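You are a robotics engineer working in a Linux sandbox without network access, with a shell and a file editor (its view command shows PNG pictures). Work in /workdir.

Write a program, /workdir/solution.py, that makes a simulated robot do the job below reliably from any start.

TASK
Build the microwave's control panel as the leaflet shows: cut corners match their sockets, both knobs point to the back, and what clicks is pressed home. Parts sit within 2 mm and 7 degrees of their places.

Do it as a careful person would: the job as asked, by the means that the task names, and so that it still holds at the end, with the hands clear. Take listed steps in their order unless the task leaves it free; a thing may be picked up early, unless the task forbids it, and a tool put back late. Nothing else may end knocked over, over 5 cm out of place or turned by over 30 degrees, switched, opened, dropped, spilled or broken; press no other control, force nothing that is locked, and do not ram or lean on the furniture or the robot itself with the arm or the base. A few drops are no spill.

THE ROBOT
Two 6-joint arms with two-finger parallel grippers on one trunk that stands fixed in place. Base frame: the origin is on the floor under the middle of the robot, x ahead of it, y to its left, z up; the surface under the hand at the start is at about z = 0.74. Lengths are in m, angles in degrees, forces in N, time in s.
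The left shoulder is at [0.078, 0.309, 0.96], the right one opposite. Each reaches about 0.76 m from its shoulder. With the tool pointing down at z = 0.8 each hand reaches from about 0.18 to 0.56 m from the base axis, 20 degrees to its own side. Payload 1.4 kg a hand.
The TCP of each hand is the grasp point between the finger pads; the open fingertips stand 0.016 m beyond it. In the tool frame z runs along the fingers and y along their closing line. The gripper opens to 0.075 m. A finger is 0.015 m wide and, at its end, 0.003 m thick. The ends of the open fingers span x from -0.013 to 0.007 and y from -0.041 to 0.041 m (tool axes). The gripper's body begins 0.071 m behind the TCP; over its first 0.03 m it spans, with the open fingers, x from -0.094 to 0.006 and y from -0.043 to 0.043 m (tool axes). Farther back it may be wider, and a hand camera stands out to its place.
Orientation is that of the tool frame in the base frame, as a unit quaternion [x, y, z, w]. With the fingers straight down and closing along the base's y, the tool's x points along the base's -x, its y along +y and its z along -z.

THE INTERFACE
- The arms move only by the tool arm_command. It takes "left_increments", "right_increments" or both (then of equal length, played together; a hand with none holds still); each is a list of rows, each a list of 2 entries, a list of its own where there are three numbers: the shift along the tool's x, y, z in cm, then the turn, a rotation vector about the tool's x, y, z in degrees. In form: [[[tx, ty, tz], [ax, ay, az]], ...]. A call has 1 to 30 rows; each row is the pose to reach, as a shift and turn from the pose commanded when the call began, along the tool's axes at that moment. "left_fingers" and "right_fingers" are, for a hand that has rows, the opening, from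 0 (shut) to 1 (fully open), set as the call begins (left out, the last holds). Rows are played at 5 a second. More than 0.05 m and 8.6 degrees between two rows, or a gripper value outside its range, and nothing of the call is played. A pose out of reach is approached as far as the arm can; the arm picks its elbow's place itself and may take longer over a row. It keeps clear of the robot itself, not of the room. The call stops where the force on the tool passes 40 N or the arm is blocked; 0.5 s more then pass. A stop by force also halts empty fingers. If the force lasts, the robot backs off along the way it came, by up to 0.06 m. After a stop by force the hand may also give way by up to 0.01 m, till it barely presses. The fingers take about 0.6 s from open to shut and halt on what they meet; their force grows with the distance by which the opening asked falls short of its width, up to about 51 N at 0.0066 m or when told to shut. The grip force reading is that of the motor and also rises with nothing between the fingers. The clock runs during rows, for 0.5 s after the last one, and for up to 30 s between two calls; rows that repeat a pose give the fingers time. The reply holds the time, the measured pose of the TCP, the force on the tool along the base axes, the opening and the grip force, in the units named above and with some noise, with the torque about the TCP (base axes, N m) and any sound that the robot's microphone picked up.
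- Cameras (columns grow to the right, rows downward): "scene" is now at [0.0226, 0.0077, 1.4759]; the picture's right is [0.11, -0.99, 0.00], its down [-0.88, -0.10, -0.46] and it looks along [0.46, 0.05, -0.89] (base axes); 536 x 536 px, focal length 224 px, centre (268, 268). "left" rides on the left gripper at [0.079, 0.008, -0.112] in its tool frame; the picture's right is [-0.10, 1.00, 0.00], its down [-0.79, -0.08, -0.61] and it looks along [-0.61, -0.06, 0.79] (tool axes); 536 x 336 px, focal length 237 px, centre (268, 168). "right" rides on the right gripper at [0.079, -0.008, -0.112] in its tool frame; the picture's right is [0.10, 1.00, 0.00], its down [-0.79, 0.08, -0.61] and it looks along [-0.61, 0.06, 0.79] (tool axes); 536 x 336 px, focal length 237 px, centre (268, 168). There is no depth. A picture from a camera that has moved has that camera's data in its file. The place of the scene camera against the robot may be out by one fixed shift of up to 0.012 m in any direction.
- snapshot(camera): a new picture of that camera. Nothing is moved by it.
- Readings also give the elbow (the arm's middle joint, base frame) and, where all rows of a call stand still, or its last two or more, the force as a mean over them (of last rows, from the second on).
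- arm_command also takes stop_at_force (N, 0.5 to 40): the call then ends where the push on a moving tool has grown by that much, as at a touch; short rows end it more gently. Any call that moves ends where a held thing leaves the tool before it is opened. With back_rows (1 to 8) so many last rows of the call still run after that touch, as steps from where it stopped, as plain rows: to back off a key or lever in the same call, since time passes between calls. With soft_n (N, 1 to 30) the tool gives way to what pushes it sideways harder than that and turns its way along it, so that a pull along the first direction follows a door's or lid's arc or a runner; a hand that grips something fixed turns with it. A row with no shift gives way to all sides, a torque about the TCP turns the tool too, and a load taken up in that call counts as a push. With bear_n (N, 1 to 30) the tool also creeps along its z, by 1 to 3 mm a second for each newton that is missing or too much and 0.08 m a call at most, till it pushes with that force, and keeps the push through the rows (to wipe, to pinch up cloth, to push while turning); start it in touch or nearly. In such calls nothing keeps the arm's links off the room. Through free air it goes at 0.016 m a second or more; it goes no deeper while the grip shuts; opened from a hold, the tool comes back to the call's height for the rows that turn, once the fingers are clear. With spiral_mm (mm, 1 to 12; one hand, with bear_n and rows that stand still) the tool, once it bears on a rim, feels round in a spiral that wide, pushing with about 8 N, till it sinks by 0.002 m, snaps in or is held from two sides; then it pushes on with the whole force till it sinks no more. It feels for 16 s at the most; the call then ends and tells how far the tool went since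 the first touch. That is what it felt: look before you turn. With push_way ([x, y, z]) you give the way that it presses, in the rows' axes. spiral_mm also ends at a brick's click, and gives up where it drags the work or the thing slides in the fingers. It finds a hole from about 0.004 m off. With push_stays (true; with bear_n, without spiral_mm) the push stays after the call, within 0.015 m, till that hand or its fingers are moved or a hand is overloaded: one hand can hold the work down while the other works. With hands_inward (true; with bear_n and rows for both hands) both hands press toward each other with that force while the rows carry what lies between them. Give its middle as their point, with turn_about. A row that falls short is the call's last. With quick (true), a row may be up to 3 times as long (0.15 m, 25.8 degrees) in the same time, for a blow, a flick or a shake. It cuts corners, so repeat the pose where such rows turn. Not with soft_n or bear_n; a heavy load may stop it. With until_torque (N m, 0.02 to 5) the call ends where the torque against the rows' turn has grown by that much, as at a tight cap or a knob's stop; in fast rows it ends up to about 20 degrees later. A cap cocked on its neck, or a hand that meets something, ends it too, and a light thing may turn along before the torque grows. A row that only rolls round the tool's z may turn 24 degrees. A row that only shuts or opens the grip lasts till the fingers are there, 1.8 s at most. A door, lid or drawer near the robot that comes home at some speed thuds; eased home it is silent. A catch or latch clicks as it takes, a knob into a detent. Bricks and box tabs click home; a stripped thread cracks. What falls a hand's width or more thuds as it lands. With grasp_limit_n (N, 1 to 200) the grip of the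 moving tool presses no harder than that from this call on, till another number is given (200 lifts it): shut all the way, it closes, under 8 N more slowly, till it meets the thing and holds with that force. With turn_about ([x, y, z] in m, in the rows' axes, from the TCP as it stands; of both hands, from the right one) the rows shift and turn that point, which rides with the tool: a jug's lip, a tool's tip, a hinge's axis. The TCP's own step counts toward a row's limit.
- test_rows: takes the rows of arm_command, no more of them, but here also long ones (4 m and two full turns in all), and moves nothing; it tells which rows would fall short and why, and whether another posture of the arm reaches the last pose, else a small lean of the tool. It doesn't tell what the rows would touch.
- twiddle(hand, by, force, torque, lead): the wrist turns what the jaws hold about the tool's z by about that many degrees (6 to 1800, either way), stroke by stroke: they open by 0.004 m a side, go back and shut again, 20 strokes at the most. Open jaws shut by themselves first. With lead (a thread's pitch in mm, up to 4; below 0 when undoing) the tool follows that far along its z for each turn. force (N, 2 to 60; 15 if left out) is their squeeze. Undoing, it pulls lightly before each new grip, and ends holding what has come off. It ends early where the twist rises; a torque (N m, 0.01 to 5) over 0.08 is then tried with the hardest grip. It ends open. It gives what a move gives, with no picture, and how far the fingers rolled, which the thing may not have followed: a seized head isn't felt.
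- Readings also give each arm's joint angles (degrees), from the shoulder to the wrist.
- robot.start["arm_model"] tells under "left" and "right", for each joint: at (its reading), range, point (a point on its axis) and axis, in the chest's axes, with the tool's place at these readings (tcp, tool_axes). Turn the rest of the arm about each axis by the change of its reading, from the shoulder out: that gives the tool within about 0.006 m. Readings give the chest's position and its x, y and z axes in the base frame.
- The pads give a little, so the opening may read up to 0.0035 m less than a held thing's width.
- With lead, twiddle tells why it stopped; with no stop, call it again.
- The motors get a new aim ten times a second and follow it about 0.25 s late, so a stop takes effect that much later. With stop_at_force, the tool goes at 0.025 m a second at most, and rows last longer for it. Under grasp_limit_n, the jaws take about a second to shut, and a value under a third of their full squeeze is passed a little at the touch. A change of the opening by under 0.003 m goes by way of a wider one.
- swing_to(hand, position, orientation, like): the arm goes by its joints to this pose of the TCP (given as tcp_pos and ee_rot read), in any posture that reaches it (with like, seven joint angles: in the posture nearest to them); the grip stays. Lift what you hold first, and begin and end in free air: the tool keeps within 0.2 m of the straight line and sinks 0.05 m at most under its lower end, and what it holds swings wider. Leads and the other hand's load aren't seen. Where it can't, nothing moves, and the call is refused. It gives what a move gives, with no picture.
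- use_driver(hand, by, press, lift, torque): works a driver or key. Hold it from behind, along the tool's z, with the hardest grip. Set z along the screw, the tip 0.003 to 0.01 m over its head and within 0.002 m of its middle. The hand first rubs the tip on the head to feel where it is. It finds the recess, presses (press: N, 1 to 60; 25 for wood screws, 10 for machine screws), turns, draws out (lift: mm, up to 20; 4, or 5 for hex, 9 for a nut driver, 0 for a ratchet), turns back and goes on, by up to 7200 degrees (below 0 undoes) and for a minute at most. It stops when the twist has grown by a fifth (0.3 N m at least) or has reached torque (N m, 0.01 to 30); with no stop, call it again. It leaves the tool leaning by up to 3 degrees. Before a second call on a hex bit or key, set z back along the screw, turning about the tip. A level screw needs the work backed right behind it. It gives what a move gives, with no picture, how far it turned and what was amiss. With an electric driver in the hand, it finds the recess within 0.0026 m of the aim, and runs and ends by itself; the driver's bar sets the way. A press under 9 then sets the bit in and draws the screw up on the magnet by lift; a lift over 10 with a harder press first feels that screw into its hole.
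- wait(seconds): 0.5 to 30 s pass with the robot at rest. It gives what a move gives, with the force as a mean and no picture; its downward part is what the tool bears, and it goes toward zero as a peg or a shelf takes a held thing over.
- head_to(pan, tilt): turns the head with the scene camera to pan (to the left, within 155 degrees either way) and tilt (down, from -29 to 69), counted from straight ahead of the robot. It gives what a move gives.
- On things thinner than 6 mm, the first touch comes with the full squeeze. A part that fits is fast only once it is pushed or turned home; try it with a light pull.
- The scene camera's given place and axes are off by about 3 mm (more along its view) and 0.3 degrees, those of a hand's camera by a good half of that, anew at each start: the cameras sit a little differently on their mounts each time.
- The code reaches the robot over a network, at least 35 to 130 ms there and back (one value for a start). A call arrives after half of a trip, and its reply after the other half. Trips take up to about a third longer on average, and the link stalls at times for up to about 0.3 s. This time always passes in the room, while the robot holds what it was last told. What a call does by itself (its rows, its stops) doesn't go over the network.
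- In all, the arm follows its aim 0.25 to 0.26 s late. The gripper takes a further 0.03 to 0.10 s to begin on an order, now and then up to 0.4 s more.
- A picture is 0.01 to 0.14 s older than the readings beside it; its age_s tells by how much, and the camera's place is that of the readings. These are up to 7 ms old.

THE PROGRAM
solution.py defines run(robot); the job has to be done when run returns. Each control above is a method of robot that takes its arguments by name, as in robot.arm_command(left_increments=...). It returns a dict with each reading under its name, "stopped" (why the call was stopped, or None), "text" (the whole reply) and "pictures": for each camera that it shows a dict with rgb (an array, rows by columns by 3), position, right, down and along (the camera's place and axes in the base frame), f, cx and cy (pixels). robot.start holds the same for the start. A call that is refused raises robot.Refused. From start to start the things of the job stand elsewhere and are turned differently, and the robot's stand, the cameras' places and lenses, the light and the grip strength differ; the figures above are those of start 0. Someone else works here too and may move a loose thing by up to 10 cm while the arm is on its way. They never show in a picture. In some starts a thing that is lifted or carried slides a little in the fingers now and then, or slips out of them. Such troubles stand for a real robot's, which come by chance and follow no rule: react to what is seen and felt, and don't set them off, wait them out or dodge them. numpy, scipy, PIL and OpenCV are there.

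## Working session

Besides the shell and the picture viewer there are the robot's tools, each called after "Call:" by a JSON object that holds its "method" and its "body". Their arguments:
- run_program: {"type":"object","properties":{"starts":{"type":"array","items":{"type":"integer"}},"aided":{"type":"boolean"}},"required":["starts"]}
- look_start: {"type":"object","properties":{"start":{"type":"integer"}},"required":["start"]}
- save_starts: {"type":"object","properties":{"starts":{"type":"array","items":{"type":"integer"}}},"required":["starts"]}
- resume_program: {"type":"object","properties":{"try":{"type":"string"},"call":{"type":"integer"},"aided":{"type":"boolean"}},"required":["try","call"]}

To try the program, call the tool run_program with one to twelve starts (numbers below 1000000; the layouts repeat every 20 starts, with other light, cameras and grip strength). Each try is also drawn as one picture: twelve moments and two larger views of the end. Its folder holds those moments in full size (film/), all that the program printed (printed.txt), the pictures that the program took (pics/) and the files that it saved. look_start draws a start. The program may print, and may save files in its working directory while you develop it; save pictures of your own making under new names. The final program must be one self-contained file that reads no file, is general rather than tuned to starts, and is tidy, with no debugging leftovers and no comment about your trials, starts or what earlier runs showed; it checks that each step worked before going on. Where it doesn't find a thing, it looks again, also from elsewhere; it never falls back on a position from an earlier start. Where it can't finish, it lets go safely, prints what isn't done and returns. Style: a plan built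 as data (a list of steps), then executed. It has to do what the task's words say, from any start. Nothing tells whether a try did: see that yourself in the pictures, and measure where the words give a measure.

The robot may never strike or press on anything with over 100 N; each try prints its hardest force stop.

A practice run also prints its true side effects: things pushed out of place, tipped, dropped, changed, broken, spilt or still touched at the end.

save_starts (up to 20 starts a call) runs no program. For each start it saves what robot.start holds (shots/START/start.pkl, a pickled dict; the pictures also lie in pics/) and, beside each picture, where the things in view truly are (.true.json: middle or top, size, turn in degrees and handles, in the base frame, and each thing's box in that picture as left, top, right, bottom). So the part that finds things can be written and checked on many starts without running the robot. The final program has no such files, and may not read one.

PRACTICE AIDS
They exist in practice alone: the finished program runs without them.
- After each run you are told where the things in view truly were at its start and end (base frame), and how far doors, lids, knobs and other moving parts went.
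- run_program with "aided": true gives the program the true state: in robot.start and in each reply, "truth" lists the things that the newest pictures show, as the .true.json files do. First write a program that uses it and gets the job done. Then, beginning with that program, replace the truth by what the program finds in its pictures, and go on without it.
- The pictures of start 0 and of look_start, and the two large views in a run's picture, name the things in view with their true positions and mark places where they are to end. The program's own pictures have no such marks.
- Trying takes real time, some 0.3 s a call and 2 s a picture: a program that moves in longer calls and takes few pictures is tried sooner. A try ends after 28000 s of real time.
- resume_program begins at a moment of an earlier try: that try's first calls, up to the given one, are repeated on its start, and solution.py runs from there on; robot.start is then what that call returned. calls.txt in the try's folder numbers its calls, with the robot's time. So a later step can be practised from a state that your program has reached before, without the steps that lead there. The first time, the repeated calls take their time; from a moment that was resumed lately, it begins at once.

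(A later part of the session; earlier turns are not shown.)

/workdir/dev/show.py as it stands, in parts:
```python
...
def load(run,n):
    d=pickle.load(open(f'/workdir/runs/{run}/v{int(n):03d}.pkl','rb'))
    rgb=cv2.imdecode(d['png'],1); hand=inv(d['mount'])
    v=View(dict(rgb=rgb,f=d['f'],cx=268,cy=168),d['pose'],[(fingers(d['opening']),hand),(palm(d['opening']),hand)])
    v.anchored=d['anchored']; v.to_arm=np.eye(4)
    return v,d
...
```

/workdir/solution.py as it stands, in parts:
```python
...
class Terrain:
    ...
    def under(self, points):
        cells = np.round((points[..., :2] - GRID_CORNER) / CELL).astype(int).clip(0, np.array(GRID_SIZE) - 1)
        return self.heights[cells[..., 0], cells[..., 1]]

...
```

Call:
{"method": "run_program", "body": {"starts": [334,327,320,321,335,336,332,331,337,338,339,322]}}

```text
start 334: the program ran to its end; ended at 1064 s after 830 calls; force stops 0; side effects: none; picture: runs/056_start334/film.png
truly, at the start (base frame, m): power selector middle [0.276, 0.195, 0.758], turned 127.0 degrees; stop keycap middle [0.519, -0.166, 0.751], turned 131.0 degrees; start keycap middle [0.391, -0.056, 0.751], turned 125.0 degrees; door plunger middle [0.485, -0.104, 0.756], turned -73.0 degrees; display module middle [0.289, 0.441, 0.749], turned -62.0 degrees; relay middle [0.726, 0.365, 0.748], turned -68.0 degrees; buzzer middle [0.394, 0.128, 0.747], turned 172.0 degrees; line fuse middle [0.475, 0.466, 0.755], turned -96.0 degrees; microswitch middle [0.261, -0.211, 0.748], turned 29.0 degrees; fascia middle [0.43, 0.349, 0.748], turned -176.0 degrees; display bezel middle [0.407, 0.075, 0.746], turned -15.0 degrees; small knob middle [0.23, 0.066, 0.749], turned -28.0 degrees; large knob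 middle [0.334, 0.002, 0.749], turned -172.0 degrees; grooved block middle [0.475, 0.466, 0.747], turned -96.0 degrees
truly, at the end (base frame, m): stop keycap middle [0.505, 0.056, 0.777], turned -90.0 degrees; start keycap middle [0.505, 0.032, 0.777], turned 90.0 degrees; door plunger middle [0.505, 0.004, 0.772], turned -90.0 degrees; fascia middle [0.505, 0.13, 0.772], turned -90.0 degrees; display bezel middle [0.505, 0.244, 0.783], turned -89.0 degrees; small knob middle [0.505, 0.174, 0.79], turned -90.0 degrees; large knob middle [0.505, 0.116, 0.79], turned -90.0 degrees; grooved block middle [0.475, 0.466, 0.747], turned -96.0 degrees
Taking up the relay again: the fingers do not get down beside the relay.
The panel is built.

start 327: the program ran to its end; ended at 985 s after 814 calls; force stops 0; side effects: none; picture: runs/056_start327/film.png
truly, at the start (base frame, m): power selector middle [0.411, 0.013, 0.758], turned 33.0 degrees; clockwork timer middle [0.547, 0.222, 0.758], turned -45.0 degrees; stop keycap middle [0.395, -0.086, 0.751], turned -157.0 degrees; start keycap middle [0.433, -0.267, 0.751], turned -130.0 degrees; door plunger middle [0.231, -0.306, 0.756], turned -40.0 degrees; display module middle [0.563, 0.406, 0.749], turned -96.0 degrees; relay middle [0.62, 0.369, 0.748], turned -107.0 degrees; line fuse middle [0.552, 0.292, 0.755], turned -105.0 degrees; microswitch middle [0.424, -0.384, 0.748], turned -156.0 degrees; microswitch middle [0.311, -0.07, 0.748], turned 83.0 degrees; fascia middle [0.635, -0.014, 0.748], turned -89.0 degrees; display bezel middle [0.597, -0.393, 0.746], turned 40.0 degrees; small knob middle [0.422, -0.544, 0.749], turned -165.0 degrees; large knob middle [0.498, -0.292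, 0.749], turned 16.0 degrees; grooved block middle [0.552, 0.292, 0.747], turned -105.0 degrees
truly, at the end (base frame, m): power selector middle [0.505, 0.024, 0.774], turned -90.0 degrees; clockwork timer middle [0.505, -0.034, 0.774], turned -90.0 degrees; stop keycap middle [0.505, -0.094, 0.777], turned -90.0 degrees; start keycap middle [0.505, -0.118, 0.777], turned -90.0 degrees; door plunger middle [0.505, -0.146, 0.772], turned 90.0 degrees; display module middle [0.505, 0.094, 0.765], turned -90.0 degrees; relay middle [0.505, 0.054, 0.765], turned -90.0 degrees; buzzer middle [0.505, -0.07, 0.763], turned 172.0 degrees; line fuse middle [0.505, -0.002, 0.765], turned -90.0 degrees; microswitch middle [0.505, -0.094, 0.764], turned -90.0 degrees; microswitch middle [0.505, -0.118, 0.764], turned 90.0 degrees; fascia middle [0.505, -0.02, 0.772], turned -90.0 degrees; display bezel middle [0.505, 0.094, 0.783], turned 90.0 degrees; small knob middle [0.505, 0.024, 0.79], turned -90.0 degrees; large knob middle [0.505, -0.034, 0.79], turned -90.0 degrees
The panel is built.

start 320: the program ran to its end; ended at 1129 s after 899 calls; force stops 0; side effects: none; picture: runs/056_start320/film.png
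truly, at the start (base frame, m): power selector middle [0.571, 0.163, 0.758], turned -176.0 degrees; clockwork timer middle [0.347, 0.347, 0.758], turned -66.0 degrees; stop keycap middle [0.683, 0.011, 0.751], turned 75.0 degrees; start keycap middle [0.553, -0.163, 0.751], turned 163.0 degrees; door plunger middle [0.375, -0.255, 0.756], turned -137.0 degrees; display module middle [0.496, 0.216, 0.749], turned -107.0 degrees; relay middle [0.37, 0.099, 0.748], turned -9.0 degrees; buzzer middle [0.342, 0.18, 0.747], turned -49.0 degrees; line fuse middle [0.502, 0.342, 0.755], turned -62.0 degrees; microswitch middle [0.49, -0.234, 0.748], turned 51.0 degrees; microswitch middle [0.383, -0.164, 0.748], turned -18.0 degrees; fascia middle [0.618, -0.048, 0.748], turned -90.0 degrees; display bezel middle [0.754, -0.238, 0.746], turned -159.0 degrees; small knob middle [0.278, -0.018, 0.749], turned -98.0 degrees; large knob middle [0.547, -0.353, 0.749], turned -42.0 degrees
truly, at the end (base frame, m): clockwork timer middle [0.505, -0.034, 0.774], turned -90.0 degrees; fascia middle [0.505, -0.02, 0.772], turned -90.0 degrees; display bezel middle [0.505, 0.094, 0.783], turned -90.0 degrees; small knob middle [0.505, 0.024, 0.79], turned -89.0 degrees; large knob middle [0.505, -0.034, 0.79], turned -90.0 degrees; grooved block middle [0.502, 0.342, 0.747], turned -62.0 degrees
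Taking up the large knob again: the large knob is not where it was.
The panel is built.

start 321: the program ran to its end; ended at 1119 s after 874 calls; force stops 0; side effects: none; picture: runs/056_start321/film.png
truly, at the start (base frame, m): power selector middle [0.739, 0.31, 0.758], turned -87.0 degrees; clockwork timer middle [0.361, 0.357, 0.758], turned -127.0 degrees; stop keycap middle [0.637, -0.177, 0.751], turned 109.0 degrees; start keycap middle [0.636, -0.116, 0.751], turned 101.0 degrees; door plunger middle [0.468, -0.323, 0.756], turned -58.0 degrees; display module middle [0.609, 0.07, 0.749], turned 29.0 degrees; relay middle [0.634, 0.254, 0.748], turned -80.0 degrees; buzzer middle [0.476, 0.297, 0.747], turned -93.0 degrees; line fuse middle [0.437, 0.363, 0.755], turned -99.0 degrees; microswitch middle [0.434, 0.234, 0.748], turned 2.0 degrees; microswitch middle [0.324, -0.117, 0.748], turned 61.0 degrees; fascia middle [0.303, 0.139, 0.748], turned -96.0 degrees; display bezel middle [0.371, -0.334, 0.746], turned -47.0 degrees; small knob middle [0.419, -0.084, 0.749], turned 23.0 degrees; large knob middle [0.548, -0.3, 0.749], turned 56.0 degrees; grooved block middle [0.437, 0.363, 0.747], turned -99.0 degrees
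truly, at the end (base frame, m): power selector middle [0.505, 0.124, 0.774], turned -90.0 degrees; clockwork timer middle [0.505, 0.066, 0.774], turned -90.0 degrees; stop keycap middle [0.505, 0.006, 0.777], turned -90.0 degrees; start keycap middle [0.505, -0.018, 0.777], turned 90.0 degrees; door plunger middle [0.505, -0.046, 0.772], turned 90.0 degrees; fascia middle [0.505, 0.08, 0.772], turned -90.0 degrees; display bezel middle [0.505, 0.194, 0.783], turned -90.0 degrees; small knob middle [0.505, 0.124, 0.79], turned -88.0 degrees; large knob middle [0.505, 0.066, 0.79], turned -90.0 degrees; grooved block middle [0.437, 0.363, 0.747], turned -99.0 degrees
Taking up the bezel again: the bezel is not where it was.
The panel is built.

start 335: the program ran to its end; ended at 1192 s after 931 calls; force stops 0; side effects: none; picture: runs/056_start335/film.png
truly, at the start (base frame, m): power selector middle [0.723, 0.305, 0.758], turned 105.0 degrees; clockwork timer middle [0.573, 0.189, 0.758], turned 69.0 degrees; stop keycap middle [0.429, -0.347, 0.751], turned -134.0 degrees; start keycap middle [0.588, -0.396, 0.751], turned 122.0 degrees; door plunger middle [0.412, -0.044, 0.756], turned -69.0 degrees; display module middle [0.435, 0.114, 0.749], turned -65.0 degrees; relay middle [0.48, 0.0, 0.748], turned 72.0 degrees; buzzer middle [0.385, 0.146, 0.747], turned -166.0 degrees; line fuse middle [0.446, 0.266, 0.755], turned -56.0 degrees; microswitch middle [0.467, -0.186, 0.748], turned 177.0 degrees; microswitch middle [0.603, -0.204, 0.748], turned -143.0 degrees; fascia middle [0.709, -0.046, 0.748], turned -102.0 degrees; display bezel middle [0.471, -0.055, 0.746], turned 84.0 degrees; small knob middle [0.602, -0.325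, 0.749], turned -85.0 degrees; large knob middle [0.501, -0.317, 0.749], turned -26.0 degrees; grooved block middle [0.446, 0.266, 0.747], turned -56.0 degrees
truly, at the end (base frame, m): power selector middle [0.555, -0.026, 0.774], turned -90.0 degrees; clockwork timer middle [0.555, -0.084, 0.774], turned -90.0 degrees; stop keycap middle [0.555, -0.144, 0.777], turned -91.0 degrees; start keycap middle [0.555, -0.168, 0.777], turned -90.0 degrees; display module middle [0.555, 0.044, 0.765], turned -89.0 degrees; fascia middle [0.555, -0.07, 0.772], turned -90.0 degrees; display bezel middle [0.555, 0.044, 0.783], turned 91.0 degrees; large knob middle [0.555, -0.084, 0.79], turned -91.0 degrees
Taking up the timer again: the timer is not where it was.
The panel is built.

start 336: the program ran to its end; ended at 1237 s after 954 calls; force stops 0; side effects: none; picture: runs/056_start336/film.png
truly, at the start (base frame, m): power selector middle [0.41, -0.072, 0.758], turned -161.0 degrees; clockwork timer middle [0.617, 0.231, 0.758], turned 46.0 degrees; stop keycap middle [0.267, -0.358, 0.751], turned 10.0 degrees; start keycap middle [0.628, -0.348, 0.751], turned -94.0 degrees; door plunger middle [0.564, -0.348, 0.756], turned 87.0 degrees; display module middle [0.524, 0.18, 0.749], turned -176.0 degrees; relay middle [0.418, -0.207, 0.748], turned -87.0 degrees; buzzer middle [0.338, 0.061, 0.747], turned 93.0 degrees; line fuse middle [0.326, 0.11, 0.755], turned -66.0 degrees; microswitch middle [0.578, 0.02, 0.748], turned 179.0 degrees; microswitch middle [0.707, -0.315, 0.748], turned 135.0 degrees; fascia middle [0.675, -0.111, 0.748], turned 92.0 degrees; display bezel middle [0.608, -0.535, 0.746], turned 44.0 degrees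; small knob middle [0.382, -0.156, 0.749], turned 23.0 degrees; large knob middle [0.512, -0.42, 0.749], turned -148.0 degrees; grooved block middle [0.326, 0.11, 0.747], turned -66.0 degrees
truly, at the end (base frame, m): power selector middle [0.505, -0.026, 0.774], turned -90.0 degrees; clockwork timer middle [0.505, -0.084, 0.774], turned -90.0 degrees; stop keycap middle [0.505, -0.144, 0.777], turned 90.0 degrees; start keycap middle [0.505, -0.168, 0.777], turned -90.0 degrees; door plunger middle [0.505, -0.196, 0.772], turned -89.0 degrees; buzzer middle [0.505, -0.12, 0.763], turned 5.0 degrees; line fuse middle [0.505, -0.052, 0.765], turned -90.0 degrees; microswitch middle [0.505, -0.168, 0.764], turned -90.0 degrees; fascia middle [0.505, -0.07, 0.772], turned -90.0 degrees; display bezel middle [0.505, 0.044, 0.783], turned 90.0 degrees; small knob middle [0.505, -0.026, 0.79], turned -90.0 degrees; large knob middle [0.505, -0.084, 0.79], turned -90.0 degrees
Taking up the display module again: the left arm was stopped: stopped in row 16 (left hand): the held thing left the tool; the commanded pose is now the measured one.
Taking up the microswitch again: lost sight of the microswitch.
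The panel is built.

start 332: the program ran to its end; ended at 998 s after 767 calls; force stops 0; side effects: none; picture: runs/056_start332/film.png
truly, at the start (base frame, m): power selector middle [0.654, 0.36, 0.758], turned -29.0 degrees; clockwork timer middle [0.65, 0.296, 0.758], turned -98.0 degrees; stop keycap middle [0.405, -0.279, 0.751], turned -68.0 degrees; start keycap middle [0.548, -0.208, 0.751], turned -116.0 degrees; door plunger middle [0.28, -0.031, 0.756], turned 99.0 degrees; display module middle [0.36, 0.419, 0.749], turned 68.0 degrees; relay middle [0.464, 0.5, 0.748], turned 169.0 degrees; line fuse middle [0.369, 0.348, 0.755], turned -75.0 degrees; microswitch middle [0.318, 0.15, 0.748], turned 78.0 degrees; microswitch middle [0.26, 0.025, 0.748], turned -102.0 degrees; fascia middle [0.624, 0.06, 0.748], turned -78.0 degrees; display bezel middle [0.385, 0.15, 0.746], turned -171.0 degrees; small knob middle [0.334, -0.082, 0.749], turned -130.0 degrees; large knob middle [0.605, -0.168, 0.749], turned -13.0 degrees; grooved block middle [0.369, 0.348, 0.747], turned -75.0 degrees
truly, at the end (base frame, m): clockwork timer middle [0.505, 0.066, 0.774], turned -90.0 degrees; stop keycap middle [0.505, 0.006, 0.777], turned 90.0 degrees; start keycap middle [0.505, -0.018, 0.777], turned -90.0 degrees; door plunger middle [0.505, -0.046, 0.772], turned 90.0 degrees; fascia middle [0.505, 0.08, 0.772], turned -90.0 degrees; display bezel middle [0.505, 0.194, 0.783], turned 90.0 degrees; small knob middle [0.505, 0.124, 0.79], turned -91.0 degrees; large knob middle [0.505, 0.066, 0.79], turned -90.0 degrees; grooved block middle [0.369, 0.348, 0.747], turned -75.0 degrees
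The panel is built.

start 331: the program ran to its end; ended at 1063 s after 792 calls; force stops 0; side effects: none; picture: runs/056_start331/film.png
truly, at the start (base frame, m): power selector middle [0.418, 0.16, 0.758], turned 35.0 degrees; clockwork timer middle [0.664, 0.129, 0.758], turned -178.0 degrees; stop keycap middle [0.51, -0.255, 0.751], turned -148.0 degrees; start keycap middle [0.464, -0.276, 0.751], turned -113.0 degrees; door plunger middle [0.517, -0.458, 0.756], turned 142.0 degrees; display module middle [0.658, 0.225, 0.749], turned 119.0 degrees; relay middle [0.328, -0.032, 0.748], turned -11.0 degrees; buzzer middle [0.378, 0.017, 0.747], turned -175.0 degrees; line fuse middle [0.553, 0.317, 0.755], turned -78.0 degrees; microswitch middle [0.431, -0.318, 0.748], turned -149.0 degrees; microswitch middle [0.573, -0.262, 0.748], turned -149.0 degrees; fascia middle [0.628, -0.07, 0.748], turned 73.0 degrees; display bezel middle [0.287, -0.136, 0.746], turned -117.0 degrees; small knob middle [0.395, -0.115, 0.749], turned 30.0 degrees; large knob middle [0.319, -0.242, 0.749], turned 178.0 degrees; grooved block middle [0.553, 0.317, 0.747], turned -78.0 degrees
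truly, at the end (base frame, m): power selector middle [0.505, 0.024, 0.774], turned -90.0 degrees; clockwork timer middle [0.505, -0.034, 0.774], turned -90.0 degrees; stop keycap middle [0.505, -0.094, 0.777], turned -90.0 degrees; start keycap middle [0.505, -0.118, 0.777], turned -90.0 degrees; door plunger middle [0.505, -0.146, 0.772], turned -90.0 degrees; fascia middle [0.505, -0.02, 0.772], turned -90.0 degrees; display bezel middle [0.505, 0.094, 0.783], turned -90.0 degrees; small knob middle [0.505, 0.024, 0.79], turned -91.0 degrees; large knob middle [0.505, -0.034, 0.79], turned -90.0 degrees; grooved block middle [0.553, 0.317, 0.747], turned -78.0 degrees
Taking up the stop keycap again: the stop keycap is not where it was.
The panel is built.

start 337: the program ran to its end; ended at 1044 s after 855 calls; force stops 0; side effects: none; picture: runs/056_start337/film.png
truly, at the start (base frame, m): power selector middle [0.375, 0.084, 0.758], turned -132.0 degrees; clockwork timer middle [0.368, 0.013, 0.758], turned -47.0 degrees; stop keycap middle [0.425, -0.274, 0.751], turned -88.0 degrees; start keycap middle [0.597, -0.304, 0.751], turned -47.0 degrees; door plunger middle [0.579, -0.423, 0.756], turned 39.0 degrees; display module middle [0.211, 0.137, 0.749], turned -44.0 degrees; relay middle [0.389, 0.413, 0.748], turned 60.0 degrees; buzzer middle [0.596, 0.428, 0.747], turned -13.0 degrees; line fuse middle [0.522, 0.32, 0.755], turned -51.0 degrees; microswitch middle [0.739, -0.157, 0.748], turned -158.0 degrees; microswitch middle [0.661, -0.198, 0.748], turned 147.0 degrees; fascia middle [0.597, -0.101, 0.748], turned -87.0 degrees; display bezel middle [0.374, -0.119, 0.746], turned 67.0 degrees; small knob middle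 [0.556, -0.365, 0.749], turned -8.0 degrees; large knob middle [0.446, -0.043, 0.749], turned 166.0 degrees; grooved block middle [0.522, 0.32, 0.747], turned -51.0 degrees
truly, at the end (base frame, m): power selector middle [0.505, 0.024, 0.774], turned -90.0 degrees; clockwork timer middle [0.505, -0.034, 0.774], turned -90.0 degrees; stop keycap middle [0.505, -0.094, 0.777], turned 90.0 degrees; start keycap middle [0.505, -0.118, 0.777], turned 90.0 degrees; door plunger middle [0.505, -0.146, 0.772], turned 90.0 degrees; display module middle [0.505, 0.094, 0.765], turned -89.0 degrees; fascia middle [0.505, -0.02, 0.772], turned -90.0 degrees; display bezel middle [0.505, 0.094, 0.783], turned 91.0 degrees; small knob middle [0.505, 0.024, 0.79], turned -91.0 degrees; large knob middle [0.505, -0.034, 0.79], turned -90.0 degrees; grooved block middle [0.525, 0.322, 0.747], turned -44.0 degrees
The panel is built.

start 338: the program ran to its end; ended at 1020 s after 825 calls; force stops 0; side effects: none; picture: runs/056_start338/film.png
truly, at the start (base frame, m): power selector middle [0.48, 0.47, 0.758], turned 130.0 degrees; stop keycap middle [0.484, -0.167, 0.751], turned 156.0 degrees; start keycap middle [0.382, -0.138, 0.751], turned -7.0 degrees; door plunger middle [0.363, -0.027, 0.756], turned -145.0 degrees; display module middle [0.391, 0.097, 0.749], turned 86.0 degrees; relay middle [0.33, 0.275, 0.748], turned 82.0 degrees; buzzer middle [0.416, 0.17, 0.747], turned 18.0 degrees; line fuse middle [0.42, 0.381, 0.755], turned -50.0 degrees; microswitch middle [0.321, -0.284, 0.748], turned 159.0 degrees; fascia middle [0.611, 0.071, 0.748], turned -88.0 degrees; display bezel middle [0.412, -0.21, 0.746], turned 169.0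 degrees; small knob middle [0.432, -0.135, 0.749], turned -5.0 degrees; large knob middle [0.573, -0.19, 0.749], turned -156.0 degrees; grooved block middle [0.42, 0.381, 0.747], turned -50.0 degrees
truly, at the end (base frame, m): power selector middle [0.505, 0.124, 0.774], turned -90.0 degrees; clockwork timer middle [0.505, 0.066, 0.774], turned -90.0 degrees; stop keycap middle [0.505, 0.006, 0.777], turned -90.0 degrees; start keycap middle [0.505, -0.018, 0.777], turned 90.0 degrees; door plunger middle [0.505, -0.046, 0.772], turned -90.0 degrees; display module middle [0.505, 0.194, 0.765], turned -91.0 degrees; fascia middle [0.505, 0.08, 0.772], turned -90.0 degrees; display bezel middle [0.505, 0.194, 0.783], turned 89.0 degrees; small knob middle [0.505, 0.124, 0.79], turned -90.0 degrees; large knob middle [0.505, 0.066, 0.79], turned -90.0 degrees; grooved block middle [0.42, 0.381, 0.747], turned -50.0 degrees
The panel is built.

start 339: the program ran to its end; ended at 1141 s after 898 calls; force stops 0; side effects: none; picture: runs/056_start339/film.png
truly, at the start (base frame, m): power selector middle [0.546, 0.329, 0.758], turned -46.0 degrees; clockwork timer middle [0.414, 0.081, 0.758], turned -140.0 degrees; stop keycap middle [0.409, -0.344, 0.751], turned -97.0 degrees; start keycap middle [0.503, -0.305, 0.751], turned 81.0 degrees; door plunger middle [0.744, -0.329, 0.756], turned -62.0 degrees; display module middle [0.764, 0.272, 0.749], turned 111.0 degrees; relay middle [0.525, 0.426, 0.748], turned 30.0 degrees; buzzer middle [0.397, 0.375, 0.747], turned 124.0 degrees; line fuse middle [0.4, 0.226, 0.755], turned -120.0 degrees; microswitch middle [0.449, -0.137, 0.748], turned 173.0 degrees; microswitch middle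 [0.634, -0.373, 0.748], turned -159.0 degrees; fascia middle [0.645, -0.062, 0.748], turned -94.0 degrees; display bezel middle [0.417, -0.195, 0.746], turned -46.0 degrees; small knob middle [0.394, -0.477, 0.749], turned 103.0 degrees; large knob middle [0.464, -0.028, 0.749], turned 154.0 degrees; grooved block middle [0.4, 0.226, 0.747], turned -120.0 degrees
truly, at the end (base frame, m): clockwork timer middle [0.555, -0.034, 0.774], turned -90.0 degrees; stop keycap middle [0.555, -0.094, 0.777], turned -90.0 degrees; start keycap middle [0.555, -0.118, 0.777], turned 90.0 degrees; door plunger middle [0.555, -0.146, 0.772], turned 90.0 degrees; fascia middle [0.555, -0.02, 0.772], turned -90.0 degrees; display bezel middle [0.555, 0.094, 0.783], turned -90.0 degrees; small knob middle [0.555, 0.024, 0.79], turned -90.0 degrees; large knob middle [0.555, -0.034, 0.79], turned -90.0 degrees; grooved block middle [0.4, 0.226, 0.747], turned -120.0 degrees
Taking up the microswitch again: the microswitch is not where it was.
The panel is built.

start 322: the program ran to its end; ended at 1054 s after 826 calls; force stops 0; side effects: none; picture: runs/056_start322/film.png
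truly, at the start (base frame, m): power selector middle [0.297, 0.167, 0.758], turned 12.0 degrees; clockwork timer middle [0.411, 0.229, 0.758], turned 58.0 degrees; stop keycap middle [0.377, -0.269, 0.751], turned -53.0 degrees; start keycap middle [0.415, 0.025, 0.751], turned 166.0 degrees; door plunger middle [0.37, -0.063, 0.756], turned 32.0 degrees; display module middle [0.402, 0.104, 0.749], turned -37.0 degrees; relay middle [0.558, 0.412, 0.748], turned 81.0 degrees; buzzer middle [0.507, 0.427, 0.747], turned 16.0 degrees; line fuse middle [0.323, 0.266, 0.755], turned -89.0 degrees; microswitch middle [0.399, 0.172, 0.748], turned -67.0 degrees; microswitch middle [0.367, -0.188, 0.748], turned 90.0 degrees; fascia middle [0.621, 0.063, 0.748], turned 109.0 degrees; display bezel middle [0.335, -0.374, 0.746], turned -95.0 degrees; small knob middle [0.571, -0.238, 0.749], turned 119.0 degrees; large knob middle [0.421, -0.147, 0.749], turned -10.0 degrees; grooved block middle [0.323, 0.266, 0.747], turned -89.0 degrees
truly, at the end (base frame, m): clockwork timer middle [0.505, 0.016, 0.774], turned -90.0 degrees; stop keycap middle [0.505, -0.044, 0.777], turned 90.0 degrees; start keycap middle [0.505, -0.068, 0.777], turned -90.0 degrees; door plunger middle [0.505, -0.096, 0.772], turned 90.0 degrees; fascia middle [0.505, 0.03, 0.772], turned -90.0 degrees; display bezel middle [0.505, 0.144, 0.783], turned -90.0 degrees; small knob middle [0.505, 0.074, 0.79], turned -90.0 degrees; large knob middle [0.505, 0.016, 0.79], turned -90.0 degrees; grooved block middle [0.323, 0.266, 0.747], turned -89.0 degrees
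The panel is built.
```

```bash
cd /workdir && cmp solution.py final_056.py && cmp solution.py runs/056_start322/solution.py && ls runs/056_start320/film | tr '\n' ' ' && python3 - <<'E'
import cv2,glob,numpy as np,os,json
runs=[334,327,320,321,335,336,332,331,337,338,339,322]
ims=[]
for s in (320,335):
    im=cv2.imread(f'runs/056_start{s}/film.png')[600:1000,120:520]
    ims.append(cv2.resize(im[100:280,:],None,fx=3.4,fy=3.4,interpolation=cv2.INTER_CUBIC))
cv2.imwrite('/tmp/z1.png',np.vstack(ims))
# per run: the last hand picture in which most of the open (green) board shows
board={334:(505,130),327:(505,-20),320:(505,-20),321:(505,80),335:(555,-70),336:(505,-70),332:(505,80),331:(505,-20),337:(505,-20),338:(505,80),339:(555,-20),322:(505,30)}
out=[]
for s in runs:
    fs=sorted((f for f in glob.glob(f'runs/056_start{s}/pics/*.png') if 'scene' not in f),key=lambda f:int(os.path.basename(f).split('_')[0]))
    x,y=board[s]; P=np.array([[x,y+d,765] for d in np.linspace(-140,140,15)])/1000
    cand=[]
    for k,f in enumerate(fs):
        if k<120: continue
        j=json.load(open(f[:-3]+'json')); D=P-j['position']; z=D@j['along']
        u=268+j['f']*(D@j['right'])/z; v=168+j['f']*(D@j['down'])/z
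        ok=(z>0.05)&(u>0)&(u<536)&(v>0)&(v<np.where(abs(u-268)<130,135,260))
        im=cv2.imread(f).astype(int); g=((im[...,1]>1.35*im[...,0])&(im[...,1]>1.35*im[...,2])&(im[...,1]>45)).sum()
        cand.append((k,f,ok.mean(),g))
    last=max(k for k,f,o,g in cand if g>3000)
    k,f,o,g=max((c for c in cand if last-16<=c[0]<=last+6 and c[3]>1200),key=lambda c:c[2]+c[3]/40000)
    im=np.ascontiguousarray(cv2.imread(f)[:230][::-1,::-1]); im=cv2.resize(im,None,fx=0.93,fy=0.93)
    cv2.putText(im,f'{s} {os.path.basename(f)[:3]}',(5,20),0,0.6,(0,255,255),2); out.append(im)
cv2.imwrite('/tmp/z.png',np.vstack([np.hstack(out[i:i+3]) for i in range(0,12,3)]))
E
```

```text
00_0s.png 01_37s.png 02_79s.png 03_122s.png 04_179s.png 05_250s.png 06_393s.png 07_544s.png 08_712s.png 09_835s.png 10_975s.png 11_1129s.png 
```

View /tmp/z1.png

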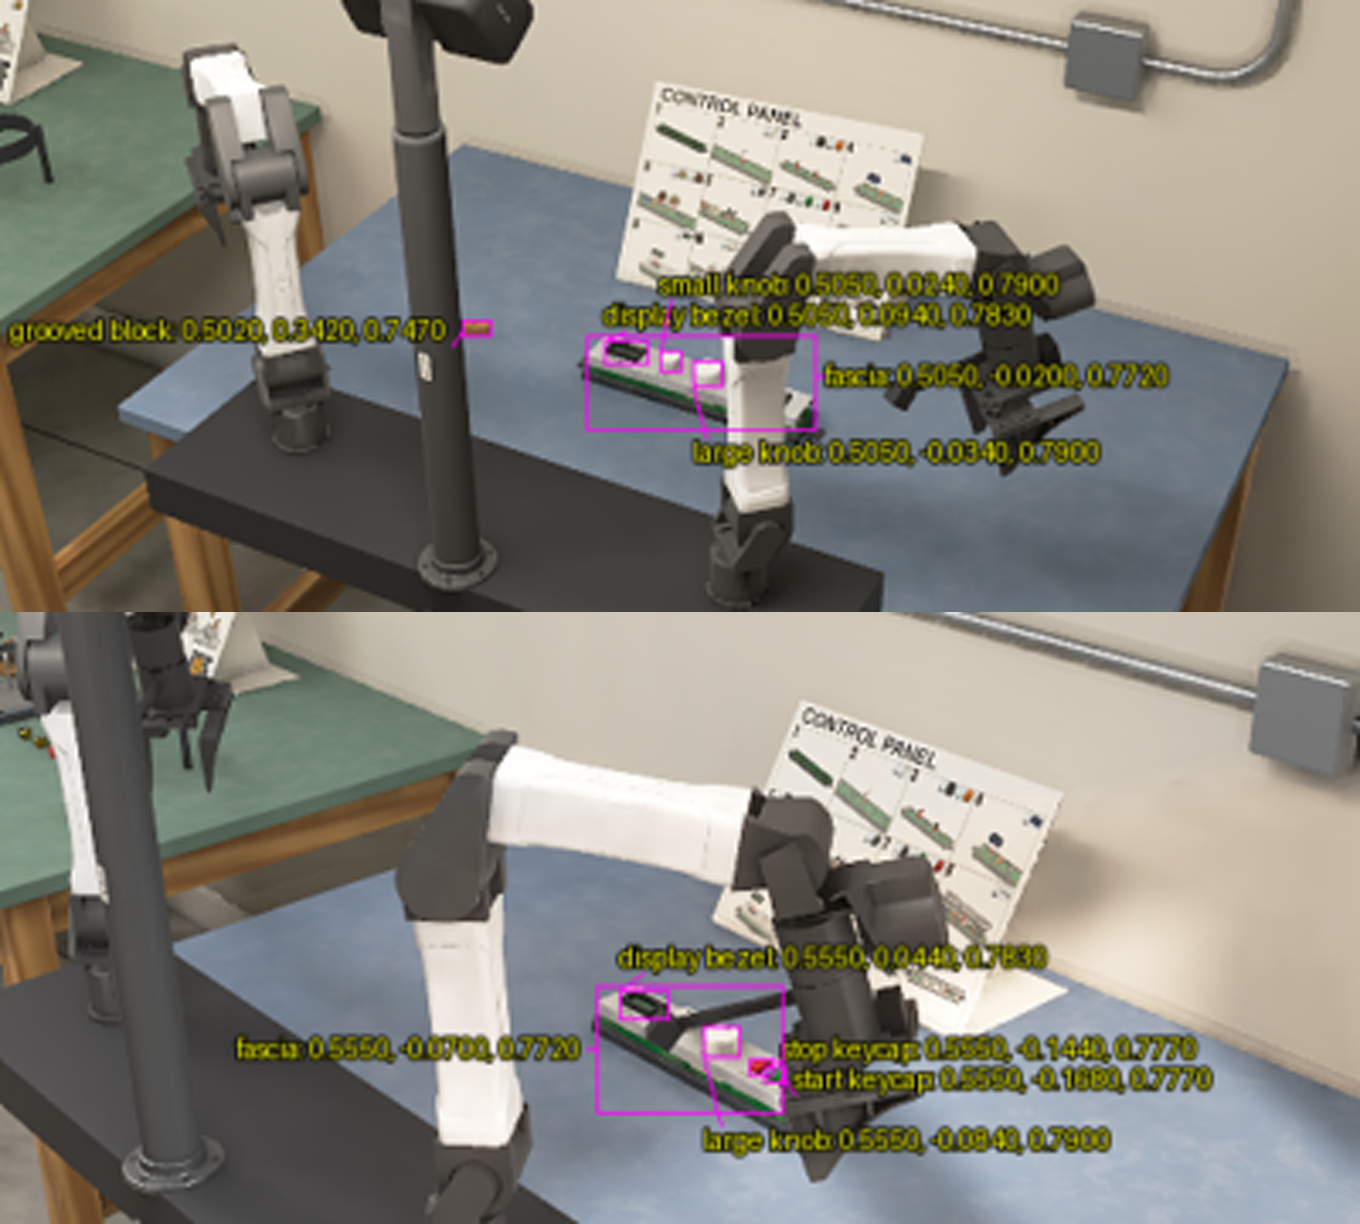

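View /tmp/z.png

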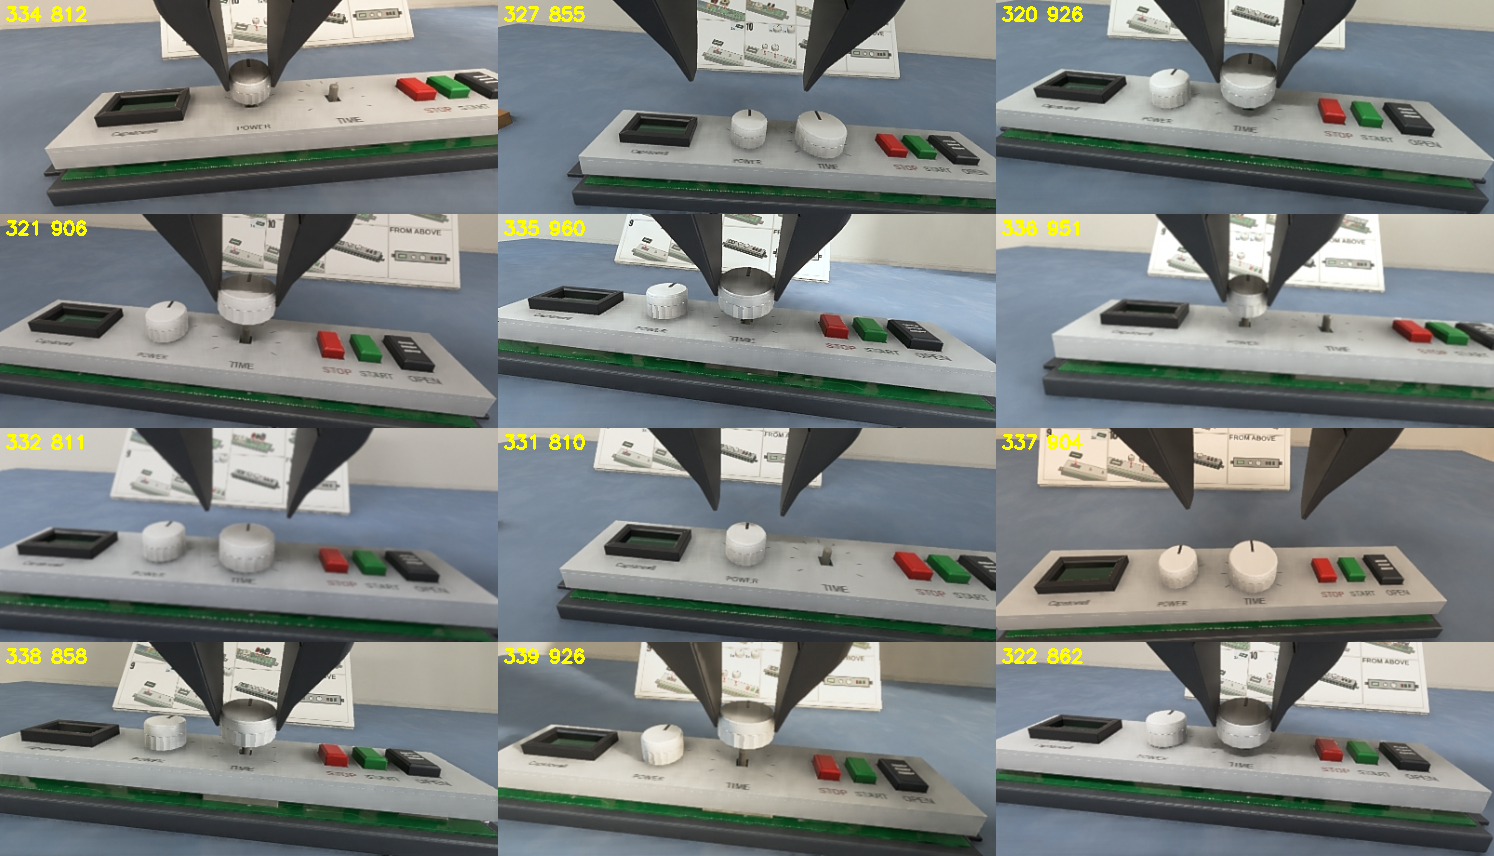

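```bash
cd /workdir && cmp solution.py runs/056_start322/solution.py && echo "solution.py is the file that was tried" && python3 - <<'E'
import cv2,glob,numpy as np,os,json
board={334:(505,130),327:(505,-20),320:(505,-20),321:(505,80),335:(555,-70),336:(505,-70),332:(505,80),331:(505,-20),337:(505,-20),338:(505,80),339:(555,-20),322:(505,30)}
out=[]
for s,(x,y) in board.items():
    fs=sorted((f for f in glob.glob(f'runs/056_start{s}/pics/*.png') if 'scene' not in f),key=lambda f:int(os.path.basename(f).split('_')[0]))
    P=np.array([[x,y+d,765] for d in np.linspace(-140,140,15)])/1000
    cand=[]
    for k,f in list(enumerate(fs))[120:-28]:
        j=json.load(open(f[:-3]+'json')); D=P-j['position']; z=D@j['along']
        u=268+j['f']*(D@j['right'])/z; v=168+j['f']*(D@j['down'])/z
        ok=(z>0.05)&(u>3)&(u<532)&(v>3)&(v<np.where(abs(u-268)<130,135,260))
        im=cv2.imread(f).astype(int); g=(im[...,1]>1.3*im[...,0])&(im[...,1]>1.3*im[...,2])&(im[...,1]>45)
        cand.append((k,f,ok.mean(),g.sum(),j['position'][2]))
    high=[c for c in cand if c[2]>0.45 and c[3]>3000 and c[4]>0.895]
    last=high[-1][0]
    k,f,*_=max((c for c in high if c[0]>=last-10),key=lambda c:c[2])
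    im=cv2.resize(np.ascontiguousarray(cv2.imread(f)[:230][::-1,::-1]),None,fx=0.93,fy=0.93)
    cv2.putText(im,f'{s} {os.path.basename(f)[:3]}',(5,20),0,0.6,(0,255,255),2); out.append(im)
cv2.imwrite('/tmp/under.png',np.vstack([np.hstack(out[i:i+3]) for i in range(0,12,3)]))
E
```

```text
solution.py is the file that was tried
```

View /tmp/under.png

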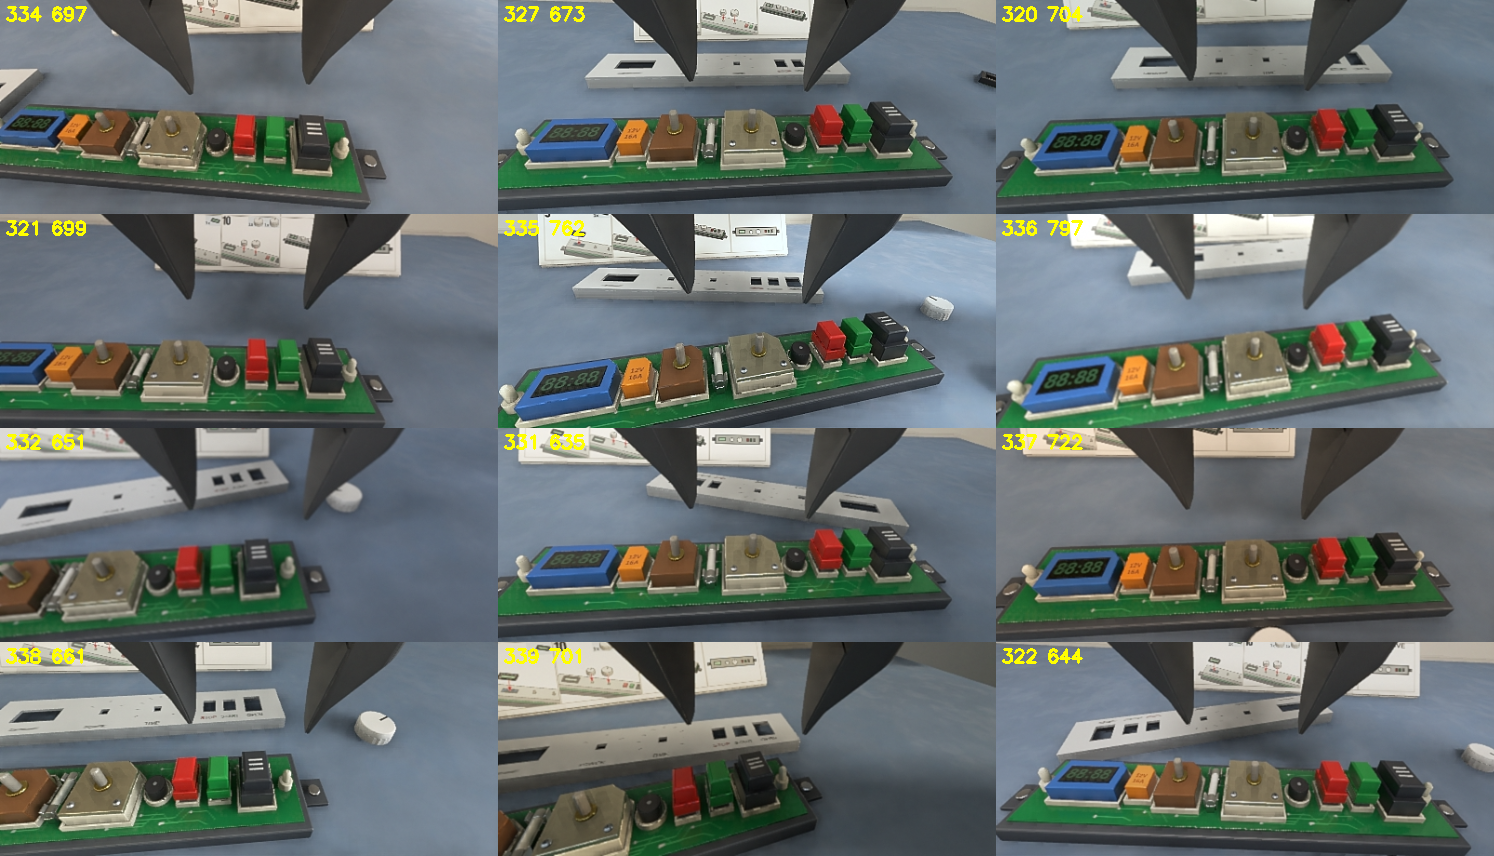

